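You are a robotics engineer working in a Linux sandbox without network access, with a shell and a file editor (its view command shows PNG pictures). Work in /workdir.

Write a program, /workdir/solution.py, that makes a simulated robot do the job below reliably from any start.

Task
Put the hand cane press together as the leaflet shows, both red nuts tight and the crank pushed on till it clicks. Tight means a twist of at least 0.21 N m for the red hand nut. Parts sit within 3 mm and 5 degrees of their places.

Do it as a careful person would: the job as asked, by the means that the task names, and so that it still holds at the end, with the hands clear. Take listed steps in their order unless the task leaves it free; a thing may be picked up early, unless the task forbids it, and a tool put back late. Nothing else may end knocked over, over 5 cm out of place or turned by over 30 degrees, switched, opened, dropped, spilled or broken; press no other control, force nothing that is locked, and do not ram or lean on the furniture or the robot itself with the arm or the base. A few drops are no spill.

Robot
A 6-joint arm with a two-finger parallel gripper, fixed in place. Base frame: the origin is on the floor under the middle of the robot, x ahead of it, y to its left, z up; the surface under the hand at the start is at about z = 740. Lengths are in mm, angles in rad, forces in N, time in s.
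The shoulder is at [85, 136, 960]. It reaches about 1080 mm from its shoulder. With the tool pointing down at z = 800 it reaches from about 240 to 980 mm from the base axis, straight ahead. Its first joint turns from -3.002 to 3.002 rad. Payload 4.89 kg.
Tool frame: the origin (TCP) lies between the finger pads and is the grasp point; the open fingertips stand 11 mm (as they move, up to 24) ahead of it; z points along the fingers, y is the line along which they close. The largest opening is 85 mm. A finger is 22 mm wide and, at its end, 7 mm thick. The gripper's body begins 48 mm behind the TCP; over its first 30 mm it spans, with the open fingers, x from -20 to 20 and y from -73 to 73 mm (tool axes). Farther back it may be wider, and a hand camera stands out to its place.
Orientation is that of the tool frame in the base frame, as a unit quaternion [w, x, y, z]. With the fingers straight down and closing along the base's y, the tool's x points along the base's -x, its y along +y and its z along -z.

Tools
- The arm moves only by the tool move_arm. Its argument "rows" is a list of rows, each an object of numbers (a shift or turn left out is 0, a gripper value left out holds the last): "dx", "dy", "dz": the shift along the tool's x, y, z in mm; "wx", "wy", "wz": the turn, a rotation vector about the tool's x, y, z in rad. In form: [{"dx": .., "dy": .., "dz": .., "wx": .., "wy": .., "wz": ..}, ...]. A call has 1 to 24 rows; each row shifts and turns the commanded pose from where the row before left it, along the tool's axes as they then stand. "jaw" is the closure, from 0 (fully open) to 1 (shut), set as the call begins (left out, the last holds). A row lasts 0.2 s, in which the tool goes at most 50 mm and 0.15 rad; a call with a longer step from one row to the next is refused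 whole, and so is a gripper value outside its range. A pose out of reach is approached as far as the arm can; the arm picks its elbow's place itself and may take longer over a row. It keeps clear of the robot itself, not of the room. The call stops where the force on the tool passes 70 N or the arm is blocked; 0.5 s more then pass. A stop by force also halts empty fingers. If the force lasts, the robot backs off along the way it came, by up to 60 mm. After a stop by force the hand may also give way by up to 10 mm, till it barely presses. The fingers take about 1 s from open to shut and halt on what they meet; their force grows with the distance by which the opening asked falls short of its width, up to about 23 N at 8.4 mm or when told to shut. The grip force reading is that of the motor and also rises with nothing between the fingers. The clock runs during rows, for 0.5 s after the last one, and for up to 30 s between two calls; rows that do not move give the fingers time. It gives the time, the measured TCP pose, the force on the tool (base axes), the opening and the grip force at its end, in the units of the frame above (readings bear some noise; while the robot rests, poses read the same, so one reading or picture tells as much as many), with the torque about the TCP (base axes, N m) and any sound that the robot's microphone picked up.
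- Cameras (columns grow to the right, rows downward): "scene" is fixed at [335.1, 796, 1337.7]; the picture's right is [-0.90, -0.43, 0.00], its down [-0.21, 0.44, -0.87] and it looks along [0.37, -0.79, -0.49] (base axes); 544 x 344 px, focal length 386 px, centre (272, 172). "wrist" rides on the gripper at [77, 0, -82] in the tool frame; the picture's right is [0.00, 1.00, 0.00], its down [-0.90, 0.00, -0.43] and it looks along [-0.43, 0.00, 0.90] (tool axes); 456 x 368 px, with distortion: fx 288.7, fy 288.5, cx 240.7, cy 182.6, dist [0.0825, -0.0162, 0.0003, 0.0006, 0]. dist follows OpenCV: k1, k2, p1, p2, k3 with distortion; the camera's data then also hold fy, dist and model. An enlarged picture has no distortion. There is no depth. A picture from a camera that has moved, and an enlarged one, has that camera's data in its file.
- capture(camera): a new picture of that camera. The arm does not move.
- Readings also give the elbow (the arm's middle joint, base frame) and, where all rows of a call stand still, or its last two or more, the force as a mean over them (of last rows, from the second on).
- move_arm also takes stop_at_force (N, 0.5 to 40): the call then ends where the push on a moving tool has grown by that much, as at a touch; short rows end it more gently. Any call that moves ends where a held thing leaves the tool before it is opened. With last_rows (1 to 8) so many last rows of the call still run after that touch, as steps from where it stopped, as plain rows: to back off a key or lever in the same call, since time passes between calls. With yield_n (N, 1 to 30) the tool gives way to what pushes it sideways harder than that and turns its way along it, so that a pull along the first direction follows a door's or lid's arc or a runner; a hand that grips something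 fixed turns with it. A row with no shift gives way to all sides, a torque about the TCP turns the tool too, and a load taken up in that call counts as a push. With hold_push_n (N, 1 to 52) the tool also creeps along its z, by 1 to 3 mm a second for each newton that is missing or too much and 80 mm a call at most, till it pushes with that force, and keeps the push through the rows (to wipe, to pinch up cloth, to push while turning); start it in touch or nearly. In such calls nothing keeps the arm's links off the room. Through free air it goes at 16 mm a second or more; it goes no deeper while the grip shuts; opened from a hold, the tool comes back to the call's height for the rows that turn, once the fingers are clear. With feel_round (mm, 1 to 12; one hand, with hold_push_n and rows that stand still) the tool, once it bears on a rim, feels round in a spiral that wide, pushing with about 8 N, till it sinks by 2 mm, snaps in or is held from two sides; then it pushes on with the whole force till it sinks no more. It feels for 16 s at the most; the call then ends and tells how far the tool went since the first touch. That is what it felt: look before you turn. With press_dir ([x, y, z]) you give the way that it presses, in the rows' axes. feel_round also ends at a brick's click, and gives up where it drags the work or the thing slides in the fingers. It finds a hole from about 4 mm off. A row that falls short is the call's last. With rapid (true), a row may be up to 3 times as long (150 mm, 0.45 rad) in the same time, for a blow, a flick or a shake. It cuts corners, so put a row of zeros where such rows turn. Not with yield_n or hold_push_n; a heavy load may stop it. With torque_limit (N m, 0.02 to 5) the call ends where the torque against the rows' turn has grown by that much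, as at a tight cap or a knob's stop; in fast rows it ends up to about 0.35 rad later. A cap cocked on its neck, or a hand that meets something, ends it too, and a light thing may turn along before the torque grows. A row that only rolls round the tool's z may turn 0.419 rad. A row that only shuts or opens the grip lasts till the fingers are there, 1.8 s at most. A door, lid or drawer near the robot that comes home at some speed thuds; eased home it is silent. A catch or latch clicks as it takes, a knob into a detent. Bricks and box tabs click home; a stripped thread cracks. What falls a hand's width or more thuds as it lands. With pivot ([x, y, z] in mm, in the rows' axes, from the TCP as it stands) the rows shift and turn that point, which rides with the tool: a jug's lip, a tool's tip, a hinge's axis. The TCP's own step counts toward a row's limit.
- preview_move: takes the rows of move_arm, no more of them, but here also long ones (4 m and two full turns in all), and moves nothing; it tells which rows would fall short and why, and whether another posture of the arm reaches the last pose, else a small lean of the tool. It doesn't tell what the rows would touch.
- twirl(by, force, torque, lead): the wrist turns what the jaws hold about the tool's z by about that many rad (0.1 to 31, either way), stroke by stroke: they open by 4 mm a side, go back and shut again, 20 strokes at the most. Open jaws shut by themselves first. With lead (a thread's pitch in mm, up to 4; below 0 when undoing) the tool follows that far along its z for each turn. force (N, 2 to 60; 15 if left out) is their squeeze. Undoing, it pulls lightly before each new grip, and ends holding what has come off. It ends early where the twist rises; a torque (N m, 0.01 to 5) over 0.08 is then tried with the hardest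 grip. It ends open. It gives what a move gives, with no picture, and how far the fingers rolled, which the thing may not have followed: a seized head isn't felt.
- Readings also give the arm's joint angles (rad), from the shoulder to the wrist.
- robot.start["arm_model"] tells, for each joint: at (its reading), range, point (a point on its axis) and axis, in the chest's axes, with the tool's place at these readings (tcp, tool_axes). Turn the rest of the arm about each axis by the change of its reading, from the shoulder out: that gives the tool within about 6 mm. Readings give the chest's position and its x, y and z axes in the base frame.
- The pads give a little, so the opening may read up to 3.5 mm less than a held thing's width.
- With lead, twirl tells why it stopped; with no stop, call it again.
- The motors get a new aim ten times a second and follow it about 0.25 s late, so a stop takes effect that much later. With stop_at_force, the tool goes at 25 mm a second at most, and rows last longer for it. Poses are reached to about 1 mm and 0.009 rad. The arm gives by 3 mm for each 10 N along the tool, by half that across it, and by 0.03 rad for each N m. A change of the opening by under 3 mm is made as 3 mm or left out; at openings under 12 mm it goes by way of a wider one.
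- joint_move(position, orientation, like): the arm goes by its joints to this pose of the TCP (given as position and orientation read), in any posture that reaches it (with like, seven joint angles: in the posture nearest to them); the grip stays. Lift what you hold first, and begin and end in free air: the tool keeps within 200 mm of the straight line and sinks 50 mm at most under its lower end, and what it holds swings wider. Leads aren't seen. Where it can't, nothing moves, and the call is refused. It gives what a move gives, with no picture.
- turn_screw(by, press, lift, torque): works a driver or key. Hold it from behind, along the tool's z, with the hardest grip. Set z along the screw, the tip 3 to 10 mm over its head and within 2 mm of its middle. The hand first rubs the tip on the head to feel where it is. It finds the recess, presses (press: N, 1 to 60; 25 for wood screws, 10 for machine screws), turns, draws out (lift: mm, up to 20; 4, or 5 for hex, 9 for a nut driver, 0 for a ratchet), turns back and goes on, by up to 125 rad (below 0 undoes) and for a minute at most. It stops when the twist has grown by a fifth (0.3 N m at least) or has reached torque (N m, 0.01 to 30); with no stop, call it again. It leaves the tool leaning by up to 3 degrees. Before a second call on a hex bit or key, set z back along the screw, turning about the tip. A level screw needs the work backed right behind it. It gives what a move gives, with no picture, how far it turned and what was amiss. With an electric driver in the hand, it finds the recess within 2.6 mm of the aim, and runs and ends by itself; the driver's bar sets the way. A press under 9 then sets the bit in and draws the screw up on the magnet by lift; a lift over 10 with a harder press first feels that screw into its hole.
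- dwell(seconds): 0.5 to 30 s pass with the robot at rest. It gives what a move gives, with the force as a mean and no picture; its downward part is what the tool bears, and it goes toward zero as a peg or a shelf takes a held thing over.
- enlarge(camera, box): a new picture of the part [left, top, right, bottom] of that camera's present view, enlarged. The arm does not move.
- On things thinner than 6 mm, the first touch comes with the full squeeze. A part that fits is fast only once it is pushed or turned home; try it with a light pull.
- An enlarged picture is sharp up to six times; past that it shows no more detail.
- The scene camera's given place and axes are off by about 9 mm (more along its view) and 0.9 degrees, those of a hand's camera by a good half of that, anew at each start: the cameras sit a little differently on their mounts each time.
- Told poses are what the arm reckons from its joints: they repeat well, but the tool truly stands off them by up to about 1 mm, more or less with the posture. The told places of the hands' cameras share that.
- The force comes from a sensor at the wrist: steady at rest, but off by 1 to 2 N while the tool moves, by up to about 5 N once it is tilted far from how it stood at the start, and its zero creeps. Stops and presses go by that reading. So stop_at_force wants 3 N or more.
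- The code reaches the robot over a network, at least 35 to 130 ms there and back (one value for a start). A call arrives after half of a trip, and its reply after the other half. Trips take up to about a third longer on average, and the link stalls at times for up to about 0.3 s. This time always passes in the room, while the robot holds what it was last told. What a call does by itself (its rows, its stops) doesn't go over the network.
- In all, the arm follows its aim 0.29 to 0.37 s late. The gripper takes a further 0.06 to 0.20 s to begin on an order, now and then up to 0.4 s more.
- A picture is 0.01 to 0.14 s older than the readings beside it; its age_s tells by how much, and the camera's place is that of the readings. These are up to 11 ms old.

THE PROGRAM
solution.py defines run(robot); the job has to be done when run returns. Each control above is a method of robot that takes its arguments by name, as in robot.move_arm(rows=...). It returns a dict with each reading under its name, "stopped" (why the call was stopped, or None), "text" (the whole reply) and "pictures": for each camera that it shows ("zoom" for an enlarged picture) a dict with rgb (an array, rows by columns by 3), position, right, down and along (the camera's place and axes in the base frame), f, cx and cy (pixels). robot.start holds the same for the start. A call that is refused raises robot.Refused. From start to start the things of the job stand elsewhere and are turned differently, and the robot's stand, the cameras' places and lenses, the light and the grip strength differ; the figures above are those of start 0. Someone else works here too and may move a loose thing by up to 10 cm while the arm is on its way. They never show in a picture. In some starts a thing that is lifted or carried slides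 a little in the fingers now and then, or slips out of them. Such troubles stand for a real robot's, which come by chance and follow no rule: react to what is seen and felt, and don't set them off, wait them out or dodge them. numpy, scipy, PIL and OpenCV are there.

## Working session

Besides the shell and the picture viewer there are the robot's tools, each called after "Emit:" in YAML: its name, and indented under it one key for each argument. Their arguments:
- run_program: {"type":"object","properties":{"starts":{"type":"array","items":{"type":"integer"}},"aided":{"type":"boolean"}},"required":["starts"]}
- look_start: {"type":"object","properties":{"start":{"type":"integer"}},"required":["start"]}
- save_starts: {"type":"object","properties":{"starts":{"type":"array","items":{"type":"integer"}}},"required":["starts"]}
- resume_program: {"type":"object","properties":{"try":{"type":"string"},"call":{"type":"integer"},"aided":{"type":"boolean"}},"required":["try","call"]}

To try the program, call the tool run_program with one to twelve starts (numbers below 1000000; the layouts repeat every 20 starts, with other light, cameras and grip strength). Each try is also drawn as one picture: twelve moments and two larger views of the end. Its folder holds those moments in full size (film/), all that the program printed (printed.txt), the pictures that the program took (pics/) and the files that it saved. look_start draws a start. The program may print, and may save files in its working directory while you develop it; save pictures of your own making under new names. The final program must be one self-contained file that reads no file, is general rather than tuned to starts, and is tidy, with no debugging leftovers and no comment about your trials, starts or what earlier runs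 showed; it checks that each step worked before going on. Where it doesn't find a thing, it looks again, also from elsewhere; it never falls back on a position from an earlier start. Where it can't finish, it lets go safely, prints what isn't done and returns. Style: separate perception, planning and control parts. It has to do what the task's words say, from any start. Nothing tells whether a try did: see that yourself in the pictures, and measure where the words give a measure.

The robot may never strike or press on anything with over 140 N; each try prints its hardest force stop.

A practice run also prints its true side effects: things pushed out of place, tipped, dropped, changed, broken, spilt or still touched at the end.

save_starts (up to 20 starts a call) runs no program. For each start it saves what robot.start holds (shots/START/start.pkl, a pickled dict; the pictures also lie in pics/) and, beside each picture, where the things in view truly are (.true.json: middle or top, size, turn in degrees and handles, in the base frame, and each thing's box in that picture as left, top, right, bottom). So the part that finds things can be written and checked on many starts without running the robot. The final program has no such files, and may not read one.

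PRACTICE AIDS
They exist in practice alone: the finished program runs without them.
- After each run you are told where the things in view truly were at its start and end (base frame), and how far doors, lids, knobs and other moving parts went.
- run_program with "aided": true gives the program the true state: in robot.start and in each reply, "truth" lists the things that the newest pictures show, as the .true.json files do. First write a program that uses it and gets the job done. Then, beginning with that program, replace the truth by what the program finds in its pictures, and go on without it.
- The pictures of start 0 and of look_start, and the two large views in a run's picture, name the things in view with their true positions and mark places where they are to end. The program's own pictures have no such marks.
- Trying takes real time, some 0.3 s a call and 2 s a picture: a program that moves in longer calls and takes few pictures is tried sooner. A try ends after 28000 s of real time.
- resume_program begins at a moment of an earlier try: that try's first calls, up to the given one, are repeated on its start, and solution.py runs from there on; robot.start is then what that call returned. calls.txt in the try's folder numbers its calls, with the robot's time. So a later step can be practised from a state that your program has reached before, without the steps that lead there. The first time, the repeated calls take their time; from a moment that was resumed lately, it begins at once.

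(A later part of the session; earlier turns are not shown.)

```bash
cd /workdir && ls && wc -l src/* && cat dev/build.sh && cat dev/x_common.py && ls runs | tail -20
```

```text
__pycache__
dev
pics
runs
shots
solution.py
src
start0
v
  260 src/10_geometry.py
  200 src/20_parts.py
  117 src/25_kinds.py
  374 src/30_perception.py
  335 src/40_planning.py
  130 src/50_control.py
  254 src/60_scout.py
  340 src/70_fitter.py
 2010 total
#!/bin/bash
# usage: build.sh [extra dev file]  -> solution.py
cd /workdir; cat src/*.py "$@" > solution.py; python3 -m py_compile solution.py


import pickle, time, os
def _fmt(w):
    if isinstance(w,(tuple,list)): return '('+' '.join(map(_fmt,w))+')'
    if isinstance(w,np.ndarray):
        if w.shape==(6,) and np.abs(w[3:]).max()<0.7 : return '['+' '.join(f'{v:.1f}' for v in w[:3])+' | '+' '.join(f'{np.degrees(v):.1f}' for v in w[3:])+']'
        return '['+' '.join(f'{v:.1f}' for v in w.ravel())+']'
    if isinstance(w,(float,np.floating)): return f'{w:.2f}'
    return str(w)
_calls=[0]; _LOG=[]
def log(*words):
    _LOG.append(f'{_calls[0]} '+' '.join(map(_fmt,words)))
    with open('log.txt','a') as f: f.write(_LOG[-1]+'\n')
class Counting:
    def __init__(s,r): s.r=r; s.start=r.start; s.Refused=r.Refused
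    def __getattr__(s,k):
        f=getattr(s.r,k)
        def g(**kw):
            _calls[0]+=1; o=f(**kw)
            if o.get('stopped') and 'as much as was asked' not in o['stopped']: log('STOP',o['stopped'][:150])
            for l in o.get('text','').split('\n'):
                if 'short by' in l: log('SHORT',k,l[:200])
                if 'sound' in l.lower() or 'heard' in l.lower(): log('SOUND',l)
            return o
        return g
_ALL={k.name:k for k in (*KINDS,FRAME,LEAFLET)}
def _pk(b): return (b.kind.name,True,b.pose) if isinstance(b,Part) else ([k.name for k in KINDS if k.seat is b.shape][0],False,b.pose)
def _up(t): return part_at(_ALL[t[0]],t[2]) if t[1] else Body(_ALL[t[0]].seat,t[2])
def save(job,tag):
    b=job.bench
    pickle.dump(dict(call=_calls[0],frame=b.frame.pose,fixtures=[*map(_pk,b.fixtures)],loose=[*map(_pk,b.loose)],fitted=[*map(_pk,b.fitted)],spots=b.spots,wood=b.wood,
        mount=(job.eyes.mount.seat,job.eyes.mount.error),lens=job.eyes.lens,load=job.load and _pk(job.load)),open(f'state_{tag}.pkl','wb'))
    log('SAVED',tag)
def restore(robot,path):
    d=pickle.load(open(path,'rb')); old=Eyes.__init__
    def init(e,r,arm): e.robot,e.arm,e.lens,e.mount=r,arm,d['lens'],Mount(*d['mount'])
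    Eyes.__init__=init; job=Fitter(robot); Eyes.__init__=old; b=job.bench; b.frame=part_at(FRAME,d['frame'])
    b.fixtures,b.loose,b.fitted=([*map(_up,d[k])] for k in ('fixtures','loose','fitted')); b.spots,b.wood,b.floor=d['spots'],d['wood'],TABLE_Z
    for p in b.loose: p.support=0.7
    b.fixtures[0].shape=LEAFLET_MARGIN
    job.load=d['load'] and _up(d['load']); _calls[0]=d['call']; return job
_run=run; _complete=Fitter.complete
def _c(self,step):
    save(self,len(self.bench.fitted)); t=time.process_time(); _complete(self,step); log('cpu',round(time.process_time()-t))
Fitter.complete=_c
def run(robot): _run(Counting(robot))
def go_on(robot,path):
    job=restore(Counting(robot),path)
    for step in STEPS[len(job.bench.fitted):]: job.complete(step)
    job.pilot.rise(100)
025_start100
025_start102
025_start104
025_start109
025_start113
025_start116
026_start100
026_start101
026_start103
026_start105
026_start106
026_start110
026_start112
026_start117
027_start103
028_start103
029_start102
029_start104
029_start109
029_start113
```

```bash
cd /workdir && cat src/70_fitter.py
```

```text
# ======================================================================================
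# THE JOB.  Each part is found, taken, put in and checked, in the leaflet's order.
# ======================================================================================

ATTEMPTS = 6
IN_GRIP = (1.0, 0.6, 0.5, 0.02, 0.02, 0.005)    # a held part's spread, in the pads' axes
PRESS_SPREAD = (0.7, 0.7, 0.7, 0.001, 0.001, 0.003)
IN_PLACE = (1.5, 1.5, 1.0, 0.015, 0.015, 0.02)
ASKEW = np.radians(4.5)
TOUCH = 8.0             # N
LIGHT_TOUCH = 4.5       # N
NUT_TORQUE = 0.33       # N m; aimed at
NUT_TIGHT = 0.25        # N m; enough, with a margin over the 0.21 that the task asks for
THREAD_PITCH = 1.0
CRANK_PUSHES = (20, 35, 50)     # N; tried in turn if the crank doesn't click at a touch
END_PLAY = 1.5          # pushing the crank on shifts its roller at least this far


class Fitter:
    def __init__(self, robot):
        self.pilot = Pilot(robot)
        self.scout = Scout(self.pilot)
        self.arm, self.eyes, self.bench = self.pilot.arm, self.pilot.eyes, self.pilot.bench
        self.load = None        # the part in the hand as last seen, placed in the tool's axes
        self.taken = None       # the same as it was when the fingers shut
        self.grasp = None
        self.origin = None      # where it was taken from
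        self.doubts = []

    def complete(self, step):
        """Does a step of the leaflet, starting afresh when something goes wrong."""
        self.bench.shunned.clear()
        for attempt in range(ATTEMPTS):
            try:
                if not self.recover(step):
                    self.fit(step if attempt < 2 else replace(step, within=Step.within))
                return
            except (Trouble, self.arm.robot.Refused) as trouble:
                log("TROUBLE", trouble)
                if attempt == ATTEMPTS - 1:
                    raise

    def fit(self, step):
        log("==", step.kind.name)
        part, grasp, goal = self.prepare(step)
        self.pick(part, grasp)
        self.insert(step, goal)
        part = part_at(step.kind, self.bench.frame.pose @ step.goal if step.kind is CRANK else goal)
        doubts = []
        if step.kind is CRANK:
            doubts = self.fasten_crank(part)
        elif step.kind is NUT:
            self.tighten_nut(goal)
        else:
            self.let_go()
            self.pilot.rise(max(60, step.clear - 20))
        self.inspect(part, step.within)
        self.doubts += doubts

    # ---- taking parts and putting them down

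    def prepare(self, step):
        """The part for a step, lying so that it can be fitted, with its grasp and its goal."""
        bench = self.bench

        def plan_for(part):
            return plan_fitting(bench.room(but=part), part, step, bench.frame.pose)

        for _ in range(ATTEMPTS):
            if not bench.loose_of(step.kind):
                self.scout.hunt(self.arm.tool[:3, 3])
            parts = bench.loose_of(step.kind)
            if not parts:
                raise Trouble(f"the {step.kind.name} is nowhere to be seen")
            plans = [(plan[0].cost, part) for part in parts if (plan := plan_for(part))]
            part = min(plans, key=lambda plan: plan[0])[1] if plans else parts[0]
            if self.scout.check_on(part.middle):
                if plan := plan_for(part):
                    return part, *plan
                self.restage(part, step)
        raise Trouble(f"the {step.kind.name} can't be brought to hand")

    def restage(self, part, step):
        """Puts a part where the hand can take it the way that its step needs."""
        bench = self.bench
        plans = (plan_detour(bench.room(but=part), part, step, bench.frame.pose, bench.spots, moves) for moves in (1, 2, 3))
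        plan = next(filter(None, plans), None)
        if plan is None:
            raise Trouble(f"the hand can't take the {part.kind.name}")
        grasp, place = plan
        log("detour to", place[:3, 3])
        if self.scout.check_on(place[:3, 3]):
            self.pick(part, grasp)
            self.put_down(place)

    def pick(self, part, grasp):
        arm, bench = self.arm, self.bench
        opening = opening_for(bench.room(but=part), part, grasp, 0.0)
        if opening is None:
            raise Trouble(f"there is no room for the hand at the {part.kind.name}")
        log("grasp", grasp.hold, round(grasp.cost, 2), opening)
        above = backed_off(grasp.tool_at(part.pose), APPROACH)
        if not bench.room().allows([shift(z=up) @ above for up in (0, 30, 60, 90)], FULL_OPENING, margin=5):
            arm.set_opening(opening)
        self.pilot.travel(above)
        seen = locate(part, [self.eyes.close_up(surroundings(part, 15))], bench.screens(but=part), ON_TABLE, None, 8, 0.1)
        log("seen", seen.support, six_of(inverse(part.pose) @ seen.pose))
        if seen.support < 0.4:
            bench.loose.remove(part)
            raise Trouble(f"the {part.kind.name} isn't where it was")
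        part.pose = seen.pose
        self.close_on(part, grasp, opening)
        bench.loose.remove(part)
        self.grasp, self.origin = grasp, part.pose @ spin(Y, grasp.hold.rock)
        self.load = self.taken = part.at(inverse(arm.tool) @ self.origin)
        way = grasp.way_out(part.pose)
        arm.go(pose(way * lift_for(bench.room(), part, way)) @ arm.tool, pace=10)
        log("lifted", arm.force, arm.reply["moment"])
        self.check_load(self.eyes.close_up(surroundings(self.held(), 15)))

    def close_on(self, part, grasp, opening):
        arm, tool = self.arm, grasp.tool_at(part.pose)
        arm.set_opening(opening)
        arm.go(backed_off(tool, APPROACH - 12))
        touched = arm.feel(tool, TOUCH, (0, 5))
        if gap(arm.tool, tool)[0] > (2.5 if touched else 4.0):
            log("touch on the way down", six_of(inverse(tool) @ arm.tool))
            self.bench.shunned.append(tool)
            arm.go(backed_off(tool, APPROACH), pace=10)
            raise Trouble(f"the fingers met something at the {part.kind.name}")
        arm.set_opening(0)
        log("gripped", arm.opening, six_of(inverse(tool) @ arm.tool), arm.force, arm.reply["grasp_force"])
        if not arm.holds(grasp.hold.width):
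            arm.set_opening(opening)
            arm.go(backed_off(tool, APPROACH), pace=10)
            raise Trouble(f"the fingers didn't shut on the {part.kind.name}")

    def held(self):
        return self.load.at(self.arm.tool @ self.load.pose)

    def check_load(self, picture):
        """Measures how the part sits in the fingers."""
        expected = self.taken.at(picture.tool @ self.taken.pose)
        pads = picture.tool @ shift(z=tip_reach(self.arm.opening) - 6) @ spin(X, np.pi / 2)
        seen = locate(expected, [picture], self.bench.screens(), IN_GRIP, pads, 9, 0.0 if expected.kind.pivots else 0.2)
        log("load", seen.support, six_of(about(inverse(pads @ spin(X, -np.pi / 2)), seen.pose @ inverse(expected.pose))))
        if seen.support < 0.35:
            raise Trouble(f"the {self.load.kind.name} isn't in the hand as it should be")
        self.load = seen.at(inverse(picture.tool) @ seen.pose)

    def let_go(self, spare=RELEASE):
        part, self.load = self.held(), None
        self.arm.set_opening(self.grasp.hold.width + spare)
        return part

    def put_down(self, place):
        """Sets the load down firmly, which also rights it if it has turned in the fingers."""
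        arm, way = self.arm, turn(self.grasp.hold.rock * place[:3, 1]) @ Z
        tool = place @ inverse(self.taken.pose)
        lift = lift_for(self.bench.room(), self.load.at(place), way)
        self.pilot.travel(pose(way * lift) @ tool, self.load)
        arm.settle(pose(way * (lift - 4)) @ tool, way, 0.8)
        arm.feel(pose(way * -10) @ tool, 1.5 * TOUCH, (0, 20))
        log("down", six_of(inverse(place) @ self.held().pose))
        self.bench.loose.append(self.let_go().at(place @ spin(Y, -self.grasp.hold.rock)))
        arm.go(backed_off(arm.tool, APPROACH), pace=10)

    def recover(self, step):
        """Puts back what the hand still holds, or looks for what it has lost; True if that sits in its place."""
        bench = self.bench
        if not self.load:
            return False
        self.arm.rest()
        if self.arm.holds(self.grasp.hold.width):
            self.put_down(self.origin)
            return False
        log("LOST", self.load.kind.name, self.arm.tool[:3, 3])
        lost, self.load = self.held(), None
        self.scout.hunt(lost.middle)
        place = part_at(step.kind, bench.frame.pose @ step.goal)
        if bench.lacking(step.kind) and (seen := self.scout.find_in_press(place, step.entry + 12)):
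            log("seen in press", seen.support, six_of(inverse(place.pose) @ seen.pose))
            if step.kind not in (NUT, CRANK) and place.near(seen, step.within, ASKEW):
                self.inspect(place, step.within)
                return True
            bench.loose.append(seen)
        return False

    # ---- putting parts in

    def sight_in(self, goal):
        """Measures the load and the press in one picture; gives the goal as the arm sees it here."""
        bench, round_load = self.bench, surroundings(self.held(), 25)
        picture = self.eyes.close_up(np.vstack([round_load, round_load - 30 * Z]))
        if share_unhidden(self.held(), picture, bench.screens()) > 0.85:
            self.check_load(picture)
        screens = [*bench.screens(but=bench.frame), self.held()]
        frame = align(bench.frame, [picture], screens, PRESS_SPREAD, pose(self.held().middle), 1.5)
        log("press", frame.support, six_of(inverse(bench.frame.pose) @ frame.pose))
        return frame.pose @ inverse(bench.frame.pose) @ goal

    def insert(self, step, goal):
        """Slides the load along its guides till it bears on its seat."""
        arm, way = self.arm, way_of(step, self.bench.frame.pose)

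        def tool_for(distance):
            return pose(way * distance) @ place @ inverse(self.load.pose)

        def left():
            return (self.held().pose[:3, 3] - place[:3, 3]) @ way

        place, touch = goal, LIGHT_TOUCH if step.kind.pivots else TOUCH
        self.pilot.travel(tool_for(step.clear), self.load)
        for attempt in range(1 if step.kind.pivots else 3):
            place = self.sight_in(goal)
            if not can_fit(self.bench.room(), step, place, way, replace(self.grasp, grip=inverse(self.load.pose)), -1.5):
                raise Trouble(f"the {step.kind.name} has slid too far in the fingers")
            arm.settle(tool_for(step.clear), way, 1.0)
            if step.clear - step.entry > 30 and not arm.feel(tool_for(step.entry + 12), touch):
                place = self.sight_in(goal)
            if left() < step.entry + 31:
                arm.settle(tool_for(step.entry + 5), way)
                log("settled", six_of(inverse(place) @ self.held().pose), arm.force)
                arm.feel(tool_for(-12), touch, (16, 18))
                log("in", six_of(inverse(place) @ self.held().pose), arm.force, arm.reply["moment"])
                if attempt and left() > step.short:
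                    arm.feel_round(-way)
                    arm.feel(pose(-way * (left() + 7)) @ arm.tool, 2 * TOUCH, (0, 12))
                    log("felt in", six_of(inverse(place) @ self.held().pose), arm.force)
                if left() < step.short:
                    return
            arm.go(pose(way * (step.clear - left())) @ arm.tool, pace=8)
        raise Trouble(f"the {step.kind.name} doesn't go in")

    def inspect(self, part, within):
        """Checks by eye, from above and aslant, that a part sits in its place; if not, it is loose again."""
        bench, outline, side = self.bench, surroundings(part, 15), open_side(part, self.bench.frame.pose)
        self.arm.set_opening(FULL_OPENING)
        pictures = [self.eyes.close_up(outline)]
        for further_round in (0.0, 1.0, -1.0):
            pictures += self.pilot.views([(outline, 250, side + further_round, 0.4)])
            seen = locate(part, pictures, bench.screens(), IN_PLACE, None, 10, 0.15)
            log("placed", seen.support, [support_of(seen, [p], bench.screens()) for p in pictures], six_of(inverse(part.pose) @ seen.pose), np.linalg.norm(seen.middle - part.middle))
            if seen.support > 0.45 and part.near(seen, within, ASKEW):
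                return bench.fitted.append(part)
        if seen.support > 0.35 and part.kind in (NUT, CRANK):
            self.doubts.append(f"the {part.kind.name} is fast, but seems to be off its place")
        elif seen.support < 0.35 or not part.near(seen, within, ASKEW):
            bench.loose += [seen] if seen.support > 0.35 else []
            raise Trouble(f"the {part.kind.name} doesn't sit in its place")
        bench.fitted.append(part)

    # ---- the nuts and the crank

    def tighten_nut(self, goal):
        """Screws down the nut that sits on its stud, till the twist has been felt twice running."""
        arm = self.arm
        height = (self.let_go(14).pose[2, 3] - goal[2, 3]).clip(0, None)
        tight = 0
        for _ in range(9):
            upright = tool_down(goal[:3, 3] + (max(height, 4.5) + 10 + tip_reach(NUT.holds[0].width)) * Z,
                                lean_and_yaw(arm.tool)[1])
            arm.go(upright, pace=10)
            arm.settle(upright, Z, 0.8)
            rolled, twist = arm.twirl(NUT_TORQUE, THREAD_PITCH)
            log("twirl", rolled, twist, arm.tool[2, 3] - upright[2, 3])
            height -= rolled / (2 * np.pi) * THREAD_PITCH
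            tight = tight + 1 if twist >= NUT_TIGHT else 0
            if tight == 2:
                break
        self.pilot.rise(60)
        if tight < 2:
            raise Trouble("a red hand nut doesn't get tight")

    def fasten_crank(self, crank):
        """Pushes the crank on till it clicks, lets it down to hang and sets it straight; gives what is in doubt."""
        arm, bench, way = self.arm, self.bench, crank.pose[:3, 1]
        for force in CRANK_PUSHES:
            if not arm.heard_click:
                arm.press(way, force)
                log("push", force, six_of(inverse(crank.pose) @ self.held().pose)[:3], arm.force)
                arm.press(way, 1)
                log("eased", six_of(inverse(crank.pose) @ self.held().pose)[:3], arm.force)
        doubts = [] if arm.heard_click else ["the crank wasn't heard to click"]
        arm.follow(plan_swing(bench.room(), arm.tool, self.held(), crank), rest=2)
        self.let_go(10)
        bench.loose.append(crank)
        with suppress(Trouble):
            arm.go(backed_off(arm.tool, 25), pace=10)
            self.pilot.rise(30)
            self.set_crank(crank)
        bench.loose.remove(crank)
        return doubts

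    def set_crank(self, crank):
        """Rocks the crank to plumb, and so eases its roller back to the middle of its play."""
        arm, bench = self.arm, self.bench
        room = bench.room(but=crank)
        grasp, opening = next(((grasp, opening) for grasp in grasps_of(crank)
                               if (opening := opening_for(room, crank, grasp, 3))), (None, None))
        if grasp:
            tool = grasp.tool_at(crank.pose)
            self.pilot.travel(backed_off(tool, APPROACH))
            arm.set_opening(FULL_OPENING)
            picture = self.eyes.close_up(surroundings(crank, 25))
            axes = crank.pose @ spin(X, np.pi / 2)
            seen = search(crank, [picture], 0, 0.8, bench.screens(but=crank), (0.3, 0.3, 2, 0.005, 0.005, 0.3), axes)
            if seen.support < 0.35:
                raise Trouble("the crank isn't on its shaft")
            offset = six_of(inverse(crank.pose) @ seen.pose)
            drawn = offset * (0, 1, 0, 0, 0, 0) - (0, END_PLAY, 0, 0, 0, 0)
            log("crank hangs", seen.support, offset)
            self.close_on(seen, grasp, opening)
            shares = np.linspace(0, 1, 21)[1:]
            arm.follow([grasp.tool_at(crank.pose @ nudge((1 - share) * offset + share * drawn)
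                                      @ spin(Y, 0.2 * np.sin(2 * np.pi * share))) for share in shares], rest=2)
            log("rocked", six_of(inverse(crank.pose) @ arm.tool @ inverse(grasp.grip)), arm.force)
            arm.set_opening(opening)
            arm.go(backed_off(tool, APPROACH), pace=10)


def run(robot):
    fitter, done = Fitter(robot), 0
    try:
        fitter.scout.survey()
        for step in STEPS:
            fitter.complete(step)
            done += 1
    except (Trouble, robot.Refused) as trouble:
        print(f"Stopped because {trouble}. Not fitted: {', '.join(step.kind.name for step in STEPS[done:])}.")
    else:
        print("The press is together, but " + "; ".join(fitter.doubts) + "." if fitter.doubts else
              "The press is together: both nuts are tight and the crank has clicked on.")
    with suppress(Trouble, robot.Refused):
        if fitter.load:
            fitter.put_down(fitter.origin)
    with suppress(Trouble, robot.Refused):
        fitter.pilot.rise(100)
```

```bash
cd /workdir && cat src/10_geometry.py src/20_parts.py
```

```text
import itertools
import re
from contextlib import suppress
from dataclasses import dataclass, field, replace
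from functools import cached_property, lru_cache

import cv2
import numpy as np
from scipy.ndimage import maximum_filter
from scipy.spatial.transform import Rotation

# ======================================================================================
# GEOMETRY.  Poses are 4 x 4 matrices; lengths are in mm and angles in rad.
# ======================================================================================

X, Y, Z = np.eye(3)
SAME = np.eye(4)
SIDES = (1, -1)


def turn(rotvec):
    return cv2.Rodrigues(np.array(rotvec, float))[0]


def rotvec_of(rotation):
    return Rotation.from_matrix(rotation).as_rotvec()


def pose(position=(0, 0, 0), rotation=SAME[:3, :3]):
    result = np.eye(4)
    result[:3, :3], result[:3, 3] = rotation, position
    return result


def shift(x=0.0, y=0.0, z=0.0):
    return pose((x, y, z))


def spin(axis, angle):
    return pose(rotation=turn(np.asarray(axis, float) * angle))


def nudge(six):
    """A motion given as three shifts and a rotation vector."""
    return pose(six[:3], turn(six[3:]))


def six_of(motion):
    return np.r_[motion[:3, 3], rotvec_of(motion[:3, :3])]


def inverse(motion):
    return pose(-motion[:3, :3].T @ motion[:3, 3], motion[:3, :3].T)


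def about(axes, motion):
    """A motion that is given in `axes`, as a motion in the base frame."""
    return axes @ motion @ inverse(axes)


def carry(motion, points):
    return np.asarray(points, float) @ motion[:3, :3].T + motion[:3, 3]


def gap(first, second):
    """Distance and angle between two poses."""
    cosine = (np.sum(first[:3, :3] * second[:3, :3]) - 1) / 2
    return float(np.linalg.norm(first[:3, 3] - second[:3, 3])), float(np.arccos(np.clip(cosine, -1, 1)))


def bearing_of(vector):
    return float(np.arctan2(vector[1], vector[0]))


def wrap(angle):
    return (angle + np.pi) % (2 * np.pi) - np.pi


def unit(vectors):
    vectors = np.asarray(vectors, float)
    return vectors / np.maximum(np.linalg.norm(vectors, axis=-1, keepdims=True), 1e-12)


def swing(start, end):
    """The smallest rotation that takes one direction to another, as a rotation vector."""
    axis = np.cross(start, end)
    return unit(axis) * np.arctan2(np.linalg.norm(axis), np.dot(start, end))


class Shape:
    """A rigid body made of convex solids, with the edges by which a camera sees it."""

    def __init__(self):
        self.solids = []      # (face normals, face offsets, corners) of each convex solid
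        self.lines = []       # (start, end, one face's normal, the other face's normal)
        self.barrels = []     # (start, end, radius) of round walls, seen by their outline
        self._creases = {}

    def prism(self, outline, axis, ends, edges=True):
        """A convex outline, given in the two axes that follow `axis`, drawn out along it."""
        flat = np.asarray(outline, float)
        low, high = sorted(ends)
        rings = [np.roll(np.c_[np.full(len(flat), end), flat], axis, 1) for end in (low, high)]
        along = np.eye(3)[axis]
        walls = unit(np.cross(np.roll(rings[0], -1, 0) - rings[0], along))
        walls *= np.sign(np.sum(walls * (rings[0] - rings[0].mean(0)), 1))[:, None]
        self.solids.append((np.vstack([walls, -along, along]),
                            np.r_[np.sum(walls * rings[0], 1), -low, high], np.vstack(rings)))
        for i in range(len(flat) if edges else 0):
            self.lines += [(ring[i - 1], ring[i], walls[i - 1], cap)
                           for ring, cap in zip(rings, (-along, along))]
            if walls[i - 1] @ walls[i] < 0.85:
                self.lines.append((rings[0][i], rings[1][i], walls[i - 1], walls[i]))
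        return self

    def box(self, xs, ys, zs, edges=True):
        return self.prism([(xs[0], ys[0]), (xs[1], ys[0]), (xs[1], ys[1]), (xs[0], ys[1])], 2, zs, edges)

    def trace(self, points, facing=(0, 0, 0)):
        """A visible line, such as the rim of a hole; with `facing` it shows only from that side."""
        points = np.asarray(points, float)
        self.lines += [(start, end, np.zeros(3), facing) for start, end in zip(points, points[1:])]
        return self

    def ring(self, centre, axis, radius, arc=(0.0, 2 * np.pi), facing=(0, 0, 0)):
        angles = np.linspace(*arc, 37)
        flat = radius * np.c_[np.zeros(len(angles)), np.cos(angles), np.sin(angles)]
        return self.trace(np.roll(flat, axis, 1) + centre, facing)

    def rod(self, centre, axis, ends, radius, bevels=(0.0, 0.0), rims=(True, True)):
        """A cylinder through `centre`, which is given in the two axes that follow `axis`."""
        def on_axis(place):
            return np.roll([place, *centre], axis).astype(float)

        angles = np.arange(16) * np.pi / 8
        circle = np.c_[np.cos(angles), np.sin(angles)]
        shoulders = ends[0] + bevels[0], ends[1] - bevels[1]
        self.prism(centre + radius * circle, axis, shoulders, edges=False)
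        self.barrels.append((on_axis(shoulders[0]), on_axis(shoulders[1]), radius))
        for face, shoulder, bevel, rim in zip(ends, shoulders, bevels, rims):
            if rim:
                self.ring(on_axis(shoulder), axis, radius)
            if bevel:
                self.prism(centre + (radius - bevel) * circle, axis, (face, shoulder), edges=False)
                self.ring(on_axis(face), axis, radius - bevel)
        return self

    @cached_property
    def faces(self):
        normals, offsets, _ = zip(*self.solids)
        return np.vstack(normals), np.concatenate(offsets), np.cumsum([0, *map(len, offsets)])[:-1]

    @cached_property
    def corners(self):
        return np.vstack([corners for _, _, corners in self.solids])

    @cached_property
    def middle(self):
        return (self.corners.min(0) + self.corners.max(0)) / 2

    @cached_property
    def radius(self):
        return float(np.linalg.norm(self.corners - self.middle, axis=1).max())

    @cached_property
    def skin(self):
        """Points all over the solids' edges, for clearance checks."""
        points = []
        for _, _, corners in self.solids:
            rings = corners.reshape(2, -1, 3)
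            for start, end in zip(np.vstack([corners, rings[0]]),
                                  np.vstack([*np.roll(rings, 1, 1), rings[1]])):
                points.append(np.linspace(start, end, 2 + int(np.linalg.norm(end - start) / 9)))
        return np.unique(np.vstack(points).round(2), axis=0)

    def depth(self, points):
        """How far points lie inside the body; negative outside."""
        normals, offsets, firsts = self.faces
        return np.minimum.reduceat(offsets[:, None] - normals @ points.T, firsts).max(0)

    def hides(self, points, eye, slack=0.3):
        """Whether the body stands between each point and the eye, the eye's own housing aside."""
        normals, offsets, firsts = self.faces
        rate = normals @ (eye - points).T + 1e-9
        reach = (offsets[:, None] - slack - normals @ points.T) / rate
        enter = np.maximum.reduceat(np.where(rate < 0, reach, 0.0), firsts)
        leave = np.minimum.reduceat(np.where(rate > 0, reach, 1.0), firsts)
        return (enter < np.minimum(leave, 1 - 20 / np.linalg.norm(eye - points, axis=1))).any(0)

    def creases(self, spacing):
        """Points, directions and facings along the traces and the edges left where solids join."""
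        if spacing not in self._creases:
            table = np.array(self.lines)
            lengths = np.linalg.norm(table[:, 1] - table[:, 0], axis=1)
            totals = np.cumsum(lengths)
            places = np.arange(spacing / 2, totals[-1], spacing)
            index = np.searchsorted(totals, places)
            start, end, one, other = table[index].transpose(1, 0, 2)
            points = end + ((totals[index] - places) / lengths[index])[:, None] * (start - end)
            outward, sideways = unit(one + other), unit(one - other)
            filled = sum(self.depth(points + 0.4 * probe) > 0
                         for probe in (outward, -outward, sideways, -sideways))
            traced = ~one.any(1)
            keep = traced | (filled % 2 == 1)
            self._creases[spacing] = points[keep], unit(end - start)[keep], (other * traced[:, None])[keep]
        return self._creases[spacing]

    def edges_from(self, eye, spacing):
        """Points and directions along all edges and outlines that the body shows to the eye."""
        points, directions, facings = self.creases(spacing)
        faced = ~facings.any(1) | (np.sum(facings * unit(eye - points), 1) > 0.2)
        points, directions = [points[faced]], [directions[faced]]
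        for start, end, radius in self.barrels:
            along = unit(end - start)
            toward = eye - start - along * ((eye - start) @ along)
            lean = radius / max(np.linalg.norm(toward), radius + 1e-6)
            count = max(1, round(np.linalg.norm(end - start) / spacing))
            spine = start + np.outer((np.arange(count) + 0.5) / count, end - start)
            sideways = np.sqrt(1 - lean ** 2) * np.cross(along, unit(toward))
            points += [spine + radius * (lean * unit(toward) + side * sideways) for side in SIDES]
            directions.append(np.tile(along, (2 * count, 1)))
        points, directions = np.vstack(points), np.vstack(directions)
        shown = ~self.hides(points, eye)
        return points[shown], directions[shown]


@dataclass(eq=False)
class Body:
    """A shape at a place."""
    shape: Shape
    pose: np.ndarray

    @property
    def middle(self):
        return carry(self.pose, self.shape.middle)

    def depth(self, points):
        return self.shape.depth(carry(inverse(self.pose), points))

    def hides(self, points, eye):
        back = inverse(self.pose)
        return self.shape.hides(carry(back, points), carry(back, eye))

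    def clearance(self, other, enough=30.0):
        """The least gap to another body, told up to `enough`; negative where they overlap."""
        least = enough
        if np.linalg.norm(self.middle - other.middle) < self.shape.radius + other.shape.radius + enough:
            for one, two in ((self, other), (other, self)):
                points = carry(inverse(two.pose) @ one.pose, one.shape.skin)
                corners = two.shape.corners
                points = points[((points > corners.min(0) - enough) & (points < corners.max(0) + enough)).all(1)]
                if len(points):
                    least = min(least, -float(two.shape.depth(points).max()))
        return least

    def lowest(self):
        return float(carry(self.pose, self.shape.corners)[:, 2].min())

    def highest(self):
        return float(carry(self.pose, self.shape.corners)[:, 2].max())


# ======================================================================================
# THE PRESS AND THE HAND.  The press's own axes start on the table under its middle:
# x runs from the feed side to the back, y towards the gears and z up.
# ======================================================================================

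TABLE_Z = 740.0
PLATE_TOP = 10.0
LOWER_AXIS = 78.5
UPPER_AXIS = 128.5
POST_TOP = 168.5
BRIDGE_TOP = 176.5
STUD_TOP = 189.6
CHEEK_Y = 62.0
STUD_X = 26.1
GUARD_SEAT = (-39.8, 0.0, 60.0)
RAIL_TOP = 125.0
COLLAR_Y = -81.0
SHAFT_END_Y = -99.0
CRANK_THROW = 56.0
HUB_LENGTH = 27.0


def both(half):
    return -half, half


def add_rails(shape):
    for side in SIDES:
        shape.box((-46.3, -42.4), (side * 54.1, side * 69.8), (56.5, 118.3))
        shape.box((-42.4, -35.8), (side * 62.6, side * 69.8), (56.5, 118.3))
        shape.prism([(118.3, -46.3), (118.3, -42.4), (RAIL_TOP, -45.3), (RAIL_TOP, -47.3)], 1,
                    (side * 54.1, side * 69.8), edges=False)
    return shape


def frame_shape():
    shape = Shape().box(both(74.6), both(82.7), (0, 9.4), edges=False)
    shape.trace([(74.6 * a, 82.7 * b, 9.0) for a, b in ((1, 1), (1, -1), (-1, -1), (-1, 1), (1, 1))])
    shape.trace([(63.9 * a, 50.0 * b, 14.2) for a, b in ((1, 1), (1, -1), (-1, -1), (-1, 1), (1, 1))])
    sixths = np.arange(6) * np.pi / 3
    for side in SIDES:
        cheek = side * 54.15, side * 69.8
        shape.box(both(35.8), cheek, (9.4, 71.5))
        shape.rod((side * STUD_X, side * CHEEK_Y), 2, (POST_TOP, STUD_TOP), 4.0, (0, 1.0), (False, True))
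        for end in SIDES:
            shape.prism([(71.5, end * 15.05), (POST_TOP - 3.9, end * 15.05), (POST_TOP, end * 18.0),
                         (POST_TOP, end * 35.8), (71.5, end * 35.8)], 1, cheek)
            shape.prism(np.c_[end * 62 + 5 * np.cos(sixths), side * 70 + 5 * np.sin(sixths)], 2, (9.4, 15.5))
    return add_rails(shape)


def pan_shape():
    def outline(radius):
        quarter = np.linspace(0, np.pi / 2, 4)
        return np.vstack([np.c_[a * 54.4 + radius * np.cos(quarter + i * np.pi / 2),
                                b * 40.4 + radius * np.sin(quarter + i * np.pi / 2)]
                          for i, (a, b) in enumerate(((1, 1), (-1, 1), (-1, -1), (1, -1)))])

    shape = Shape().prism(outline(7), 2, (0, 2), edges=False)
    for side, radius in zip(SIDES, (7.0, 6.0)):
        shape.box((side * 60.0, side * 61.5), both(43), (2, 25), edges=False)
        shape.box(both(57), (side * 46.0, side * 47.5), (2, 25), edges=False)
        shape.trace([(*outline(radius)[i], 26.0) for i in range(-1, 16)])
    return shape


def sieve_shape():
    shape = Shape().box(both(56.7), both(42.7), (13.2, 14.8), edges=False)
    shape.trace([(56.7 * a, 42.7 * b, 14.8) for a, b in ((1, 1), (1, -1), (-1, -1), (-1, 1), (1, 1))])
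    for side in SIDES:
        shape.box((side * 50.5, side * 53.5), both(15), (14.8, 35.8))
        shape.box(both(50), (side * 34.3, side * 37.3), (0, 13.2), edges=False)
    return shape


def add_crank_stub(shape):
    shape.rod((0, 0), 1, (COLLAR_Y, -76.4), 10.5, (1.5, 1.5))
    return shape.rod((0, 0), 1, (SHAFT_END_Y, COLLAR_Y), 6, (1.6, 0), (True, False))


def roller_shape(long_shaft):
    shape = Shape().rod((0, 0), 1, both(49), 23.9, (3, 3))
    shape.rod((0, 0), 1, (49, 76.5), 7, rims=(False, True)).rod((0, 0), 1, (76.5, 87.5), 25.8)
    if long_shaft:
        return add_crank_stub(shape.rod((0, 0), 1, (-76.4, -49), 7, rims=(False, False)))
    return shape.rod((0, 0), 1, (-72.8, -49), 7, rims=(True, False))


def bearing_shape(height, notches):
    shape = Shape()
    for end in SIDES:
        shape.box((end * 7.8, end * 14.45), both(11.5), (0, height))
        for side in SIDES:
            shape.box((end * 14.45, end * 19.95), (side * 8.6, side * 11.5), (0, height))
    shape.box(both(7.8), both(11.5), (7.5, height - 7.5 * (notches - 1)), edges=notches == 1)
    for side in SIDES:
        shape.ring((0, side * 11.5, -0.3), 1, 7.8, both(1.2))
        if notches == 2:
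            shape.ring((0, side * 11.5, height + 0.3), 1, 7.8, (np.pi - 1.2, np.pi + 1.2))
    return shape


def guard_shape():
    """Its faces mirror the table, so the bright top edge says most; its ends count many times."""
    shape = Shape().box(both(2), both(60.9), (0, 85.8), edges=False)
    for side in SIDES:
        shape.trace([(side * 1.7, y, 85.8) for y in both(60.9)])
        shape.trace([(x, side * 60.9, 85.8) for x in both(0.8) * 14])
        shape.ring((side * 2, 0, 43), 0, 16.2, facing=side * X)
        for end in SIDES:
            shape.trace([(side * 1.7, end * y, 85.8) for y in (57, 60) * 4])
            shape.trace([(side * 2, end * 60.9, z) for z in (10, 85.8)], side * X)
    return shape


def stand_shape():
    """The guard's stand, from the guard's lower edge."""
    shape = Shape().box(both(25), both(44.8), (-6, -0.1))
    for side in SIDES:
        shape.box((side * 3.4, side * 13.8), both(44.8), (-0.1, 19.6))
    return shape


def cradle_shape():
    """The part of the rollers' cradle that is under one roller, from the roller's axis."""
    shape = Shape().box(both(33), both(68), (-40, -34))
    for side in SIDES:
        shape.box(both(20), (side * 55, side * 66), (-34, 0))
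    return shape


def bridge_shape():
    shape = Shape().box(both(14.7), both(48.1), (0, 8)).box(both(5.8), both(34.6), (8, 24))
    for side in SIDES:
        shape.box(both(36.8), (side * 48.1, side * 75.8), (0, 8))
        shape.ring((side * STUD_X, side * CHEEK_Y, 8), 2, 4.9)
    return shape


def nut_shape():
    shape = Shape().rod((0, 0), 2, (8, 20.2), 15.85, (0, 1.8), (True, False))
    return shape.rod((0, 0), 2, (0, 8), 9.3, rims=(True, False)).ring((0, 0, 20.2), 2, 4.37)


def crank_shape():
    """From the mouth of the hub, whose bore opens towards +y; the arm runs along +x."""
    shape = Shape().rod((0, 0), 1, (-HUB_LENGTH, 0), 12, (2, 0))
    shape.box((10, 63.6), (-20.4, -12.7), both(7.7))
    return shape.rod((0, CRANK_THROW), 1, (-76, -23), 12, (3, 3))


def leaflet_shape():
    """From the middle of its lower edge; it leans back along +x."""
    shape = Shape().prism([(0, 0), (264, 150), (0, 193)], 1, both(210), edges=False)
    return shape.trace([(0, 210, 1), (150, 210, 264), (150, -210, 264), (0, -210, 1), (0, 210, 1)])


def leaflet_margin():
    """The room that the arm leaves to the leaflet, whose place is known less well than the parts'."""
    ridge = [(252 + 12 * np.cos(angle), 146 + 12 * np.sin(angle)) for angle in np.linspace(-1.0, 1.4, 8)]
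    return Shape().prism([(0, -12), *ridge, (0, 205)], 1, both(220), edges=False)


LEAFLET_MARGIN = leaflet_margin()
RAILS = add_rails(Shape())
CRANK_STUB = add_crank_stub(Shape())
FULL_OPENING = 85.0
PAD_LENGTH = 37.0


def tip_reach(opening):
    """How far the fingertips stand ahead of the TCP; they swing on links 57 mm long."""
    return 24.3 - 57.15 * (1 - np.sqrt(1 - ((opening - 10.5) / 114.3) ** 2))


@lru_cache(maxsize=None)
def hand_shape(opening):
    """The gripper with its camera, in the tool's axes."""
    tip, inner = tip_reach(opening), opening / 2
    shape = Shape().rod((0, 0), 2, (-200, -100), 39)
    shape.prism([(-20, -49), (20, -49), (42, -82), (38, -100), (-38, -100), (-42, -82)], 0, both(19))
    shape.box((-56, -35), both(13), (-120, -81))
    shape.prism([(-79, 88), (-90, 66), (-114, 77), (-103, 100)], 1, both(13))
    shape.prism([(-97, 74), (-116, 35), (-126, 35), (-107, 78)], 1, both(6))
    elbow = 61 + 0.12 * opening, -62 - 0.3 * opening
    for side in SIDES:
        shape.box(both(11), (side * inner, side * (inner + 7.2)), (tip - PAD_LENGTH, tip))
        shape.box(both(8), (side * (inner + 7), side * (inner + 13.5)), (tip - PAD_LENGTH, tip - 6))
        shape.prism([(side * y, z) for y, z in ((inner + 1, tip - PAD_LENGTH), (inner + 15, tip - 35),
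                     (inner + 31, tip - 44), elbow, (elbow[0] - 8, elbow[1] - 11), (inner + 1, tip - 48))],
                    0, both(14.5))
        shape.prism([(side * y, z) for y, z in ((inner + 1, tip - 39), (inner + 13, tip - 39), (19, -82),
                                                (6.5, -82))], 0, both(19.5))
    return shape


def hand_at(tool, opening):
    return Body(hand_shape(int(round(opening))), tool)
```

```bash
cd /workdir && cat src/25_kinds.py src/50_control.py
```

```text
@dataclass(frozen=True)
class Hold:
    """A way to grip a part, in the part's own axes."""
    centre: tuple       # the point between the pads
    closing: int        # the axis along which they close
    width: float
    depth: float        # how far the fingertips go past the centre
    rock: float = 0.0   # how far the shutting fingers lean the part over its lower edge
    roll: float = 0.0   # how far the closing axis is turned about the part's y, on a round part


@dataclass(frozen=True, eq=False)
class Kind:
    name: str
    shape: Shape
    colour: str
    folds: int = 2              # in how many turns about its z it looks the same; 0 for all
    rests: tuple = (SAME,)      # the ways in which it is laid out on the table
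    falls: tuple = ()           # the turns in which it may also come to lie, once it has fallen
    seat: Shape = None          # what it is laid out in, in its own axes
    holds: tuple = ()
    spare_holds: tuple = ()     # further holds, for moving it about the table once it has fallen
    patch: tuple = (0, np.inf)  # the area, in mm^2, that its colour may cover in a view from above
    pivots: bool = False        # a light touch turns it in the fingers, and the camera can't tell how far

    @property
    def twins(self):
        """The turns about its z after which it is the same part."""
        count = self.folds or 12
        return [spin(Z, 2 * np.pi * i / count) for i in range(count)]

    @property
    def fallen(self):
        return tuple(shift(z=-carry(fall, self.shape.corners)[:, 2].min()) @ fall for fall in self.falls)


ON_FACE, ON_EDGE, UPSIDE_DOWN = spin(X, np.pi / 2), spin(Y, np.pi / 2), spin(X, np.pi)

FRAME = Kind("frame", frame_shape(), "green")
LEAFLET = Kind("leaflet", leaflet_shape(), "pale", folds=1)
PAN = Kind("juice pan", pan_shape(), "pale", patch=(2500, 25000), pivots=True, holds=(
    *(Hold((side * 60.75, 0, 18), 0, 1.5, 8) for side in SIDES),
    *(Hold((0, side * 46.75, 18), 1, 1.5, 8) for side in SIDES)))
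SIEVE = Kind("juice sieve", sieve_shape(), "pale", patch=(2500, 25000), pivots=True, holds=(
    *(Hold((side * 52, 0, 31), 0, 3, 5) for side in SIDES),
    *(Hold((side * 52, 0, 28), 1, 30, 6) for side in SIDES)))
LONG_ROLLER, SHORT_ROLLER = (
    Kind(f"{length}-shaft roller", roller_shape(length == "long"), "pale", folds=1, rests=(shift(z=40),),
         falls=(spin(X, 0.015),), seat=cradle_shape(), patch=(1500, 16000),
         holds=(Hold((0, 6, 0), 0, 47.8, 11), *(Hold((0, 6, 0), 0, 47.8, 7, roll=0.15 * side) for side in SIDES)))
    for length in ("long", "short"))
BRONZE = Kind("bronze bearing", bearing_shape(50, 2), "bronze", falls=(ON_FACE, ON_EDGE), patch=(60, 4000),
              holds=(Hold((0, 0, 42), 1, 23, 8), Hold((0, 0, 42), 0, 40, 8)),
              spare_holds=(Hold((0, 0, 25), 0, 40, 6), Hold((0, 0, 8), 0, 40, 6), Hold((0, 0, 25), 2, 50, 6)))
NYLON = Kind("nylon bearing", bearing_shape(40, 1), "pale", falls=(ON_FACE, ON_EDGE, UPSIDE_DOWN), patch=(300, 3500),
             holds=(Hold((0, 0, 34), 1, 23, 5.5), Hold((0, 0, 32), 0, 40, 8)),
             spare_holds=(Hold((0, 0, 20), 0, 40, 6), Hold((0, 0, 8), 0, 40, 6), Hold((0, 0, 20), 2, 40, 6)))
GUARD = Kind("feed guard", guard_shape(), "pale", rests=(shift(z=6),), falls=(ON_EDGE,), seat=stand_shape(),
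             patch=(60, 14000), pivots=True,
             holds=tuple(Hold((0, y, 81), 0, 4, 5, rock) for y in (0, 20, -20)
                         for rock in (0, 0.07, -0.07, 0.14, -0.14, 0.21, -0.21, 0.28, -0.28)))
BRIDGE = Kind("top bridge", bridge_shape(), "green", patch=(1000, 12000), holds=(Hold((0, 0, 18), 0, 14, 6),))
NUT = Kind("red hand nut", nut_shape(), "red", folds=0, falls=(spin(X, 0.885), ON_FACE, UPSIDE_DOWN),
           patch=(200, 2000), holds=(Hold((0, 0, 15), 0, 31.7, 5),))
CRANK = Kind("hand crank", crank_shape(), "green", folds=1, patch=(300, 3000),
             rests=(shift(z=12), shift(z=12) @ UPSIDE_DOWN),
             holds=(Hold((CRANK_THROW, -40, 0), 0, 24, 7), Hold((28, -16.5, 0), 1, 7.7, 6),
                    *(Hold((CRANK_THROW, -40, 0), 0, 24, 4, roll=0.25 * side) for side in SIDES),
                    Hold((CRANK_THROW, -58, 0), 2, 24, 6)))


@dataclass(frozen=True, eq=False)
class Step:
    """A step of the leaflet."""
    kind: Kind
    goal: np.ndarray    # the part's place, in the press's axes
    clear: float        # this far from its place it is clear of the press
    entry: float        # this far from its place it meets its guides
    short: float = 2.3  # sliding it in gets it at least this near to its place
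    within: float = 3.0  # it is put in again if it is seen farther off than this


STEPS = (
    Step(PAN, shift(z=PLATE_TOP), 185, 5, 3.5, 2.2),
    Step(SIEVE, shift(z=PLATE_TOP + 4), 185, 22, 3.5, 2.2),
    Step(LONG_ROLLER, shift(z=LOWER_AXIS), 125, 12),
    *(Step(BRONZE, shift(0, side * CHEEK_Y, LOWER_AXIS), 112, POST_TOP - LOWER_AXIS) for side in SIDES),
    Step(SHORT_ROLLER, shift(z=UPPER_AXIS), 75, 12),
    *(Step(NYLON, shift(0, side * CHEEK_Y, UPPER_AXIS), 62, POST_TOP - UPPER_AXIS) for side in SIDES),
    Step(GUARD, shift(*GUARD_SEAT), 130, RAIL_TOP - GUARD_SEAT[2], 8),
    Step(BRIDGE, shift(z=POST_TOP), 30, STUD_TOP - POST_TOP),
    *(Step(NUT, shift(side * STUD_X, side * CHEEK_Y, BRIDGE_TOP), 22, STUD_TOP - BRIDGE_TOP, 9.5) for side in SIDES),
    Step(CRANK, shift(0, COLLAR_Y, LOWER_AXIS) @ spin(Y, np.pi / 2), 28, COLLAR_Y - SHAFT_END_Y, 9),
)
KINDS = tuple(dict.fromkeys(step.kind for step in STEPS))


@dataclass(eq=False)
class Part(Body):
    kind: Kind = None
    support: float = 0.0    # the share of its edges that the pictures bore out

    @property
    def upright(self):
        return self.pose[2, 2] > 0.8

    def at(self, place):
        return Part(self.shape, place, self.kind, self.support)

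    def near(self, other, distance, angle):
        return np.linalg.norm(self.middle - other.middle) < distance and gap(self.pose, other.pose)[1] < angle


def part_at(kind, place):
    return Part(kind.shape, place, kind)


# ======================================================================================
# CONTROL.  Moves, touches, the grip and the cameras.
# ======================================================================================

ROWS_PER_CALL = 24


class Trouble(Exception):
    """Something didn't go as planned; the step may be tried again."""


def row_between(start, end):
    return dict(zip(("dx", "dy", "dz", "wx", "wy", "wz"), map(float, six_of(inverse(start) @ end))))


def eased(leg, pace):
    """Poses along a leg, a row apart, that start and end gently."""
    for count in itertools.count(1):
        steps = np.minimum(pace, 8.0 * np.minimum(np.arange(1, count + 1), np.arange(count, 0, -1)) - 4)
        if steps.sum() >= leg.length:
            return [leg.at(share) for share in np.cumsum(steps) / steps.sum()]


class Arm:
    def __init__(self, robot):
        self.robot = robot
        self.heard_click = False    # since the fingers last shut or opened
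        self.note(robot.start)

    def note(self, reply):
        w, x, y, z = reply["orientation"]
        self.tool = pose(reply["position"], Rotation.from_quat([x, y, z, w]).as_matrix())
        self.opening = float(np.clip(reply["gripper_width"], 0, FULL_OPENING))
        self.force = np.array(reply["contact_force"], float)
        self.reply = reply
        sounds = " ".join(line for line in reply.get("text", "").splitlines() if line.startswith("heard"))
        self.heard_click |= "snap" in sounds or "click" in sounds
        return reply

    def follow(self, tools, rest=0, **options):
        """Goes through the poses, a row each, and rests for some rows; tells why it stopped early."""
        rows = [*map(row_between, [self.tool, *tools], tools), *[{}] * rest]
        for first in range(0, len(rows), ROWS_PER_CALL):
            reply = self.note(self.robot.move_arm(rows=rows[first:first + ROWS_PER_CALL], **options))
            if reply["stopped"] or "out of reach" in reply["text"]:
                return reply["stopped"] or "out of reach"
        return None

    def reaches(self, corners):
        """Whether the arm could go along these legs; it doesn't move."""
        shares = np.linspace(0, 1, 1 + ROWS_PER_CALL // len(corners))[1:]
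        tools = [leg.at(share) for leg in map(Leg, (self.tool, *corners), corners) for share in shares]
        return "every row is in reach" in self.robot.preview_move(rows=[*map(row_between, [self.tool, *tools], tools)])["text"]

    def go(self, *corners, pace=40.0):
        """Moves through free air along straight legs."""
        tools = [tool for leg in map(Leg, (self.tool, *corners), corners) for tool in eased(leg, pace)]
        stopped = self.follow(tools, rest=2)
        if stopped:
            raise Trouble(f"a move was {stopped}")

    def settle(self, target, way, within=0.4):
        """Comes exactly to a pose, last moving against `way`; the joints ignore very small steps."""
        if effort(self.tool, target) > 15:
            self.go(pose(way * 6) @ target, pace=12)
        for _ in range(4):
            distance, angle = gap(self.tool, target)
            if distance < within and angle < 0.015 * within:
                return
            self.follow([pose(way * back) @ target for back in (6, 6, 3, 0)], rest=2)

    def feel(self, target, force, gentle=(0.0, 0.0)):
        """Moves straight to a pose, slowly over its first and last mm; True if a touch stopped it."""
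        leg = Leg(self.tool, target)
        length = max(leg.length, 1.0)
        marks = [*np.arange(1.5, gentle[0], 1.5), *np.arange(gentle[0] + 20, length - gentle[1], 20),
                 *(length - np.arange(0, gentle[1] + 0.1, 1.5))]
        shares = sorted(mark / length for mark in marks if 0 < mark <= length)
        return bool(self.follow([leg.at(share) for share in shares], stop_at_force=force))

    def press(self, way, force, **options):
        """Pushes along a direction with a force, for a few seconds."""
        self.follow([], rest=12, hold_push_n=force, press_dir=(way @ self.tool[:3, :3]).tolist(), **options)

    def feel_round(self, way):
        self.press(way, 10, feel_round=3)

    def twirl(self, torque, pitch):
        """Screws down what is between the fingers; gives their turn and the twist that ended it."""
        reply = self.note(self.robot.twirl(by=31, force=15, torque=torque, lead=pitch))
        why = reply["stopped"] or ""
        slipped = re.search(r"at about ([\d.]+) N m", why)
        return reply["fingers rolled"], torque if "rose to the torque" in why else float(slipped[1]) if slipped else 0.0

    def rest(self):
        self.note(self.robot.dwell(seconds=1.5))

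    def set_opening(self, opening):
        if opening < FULL_OPENING or self.opening < FULL_OPENING - 2:
            self.follow([], rest=1, jaw=float(np.clip(1 - opening / FULL_OPENING, 0, 1)))
        self.heard_click = False

    def holds(self, width):
        """Whether the shut fingers are on something of this width."""
        return max(1.8, width - 3.5) < self.opening < width + 4


class Eyes:
    def __init__(self, robot, arm):
        self.robot, self.arm = robot, arm
        self.lens = robot.start["pictures"]["wrist"]
        self.mount = Mount(inverse(arm.tool) @ camera_of(self.lens))

    def scene(self):
        return Picture(self.robot.capture(camera="scene")["pictures"]["scene"])

    def close_up(self, points):
        """An enlarged picture of the hand's camera that takes in these points."""
        local = carry(inverse(self.arm.tool @ self.mount.seat @ self.mount.error), points)
        flat = local[:, :2] / np.maximum(local[:, 2:], 20.0)
        size = np.array(self.lens["rgb"].shape[1::-1])
        flat *= 1 + self.lens["dist"][0] * np.minimum(1, np.sum(flat ** 2, 1, keepdims=True))
        pixels = np.clip(flat * self.lens["f"] + (self.lens["cx"], self.lens["cy"]), 0, size)
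        half = size / 2 * np.clip(np.max(np.ptp(pixels, axis=0) / size), 1 / 6, 1)
        centre = np.clip((pixels.min(0) + pixels.max(0)) / 2, half, size - half)
        box = [int(round(edge)) for edge in (*(centre - half), *(centre + half))]
        data = self.robot.enlarge(camera="wrist", box=box)["pictures"]["zoom"]
        return Picture(data, self.mount, self.arm.opening)
```

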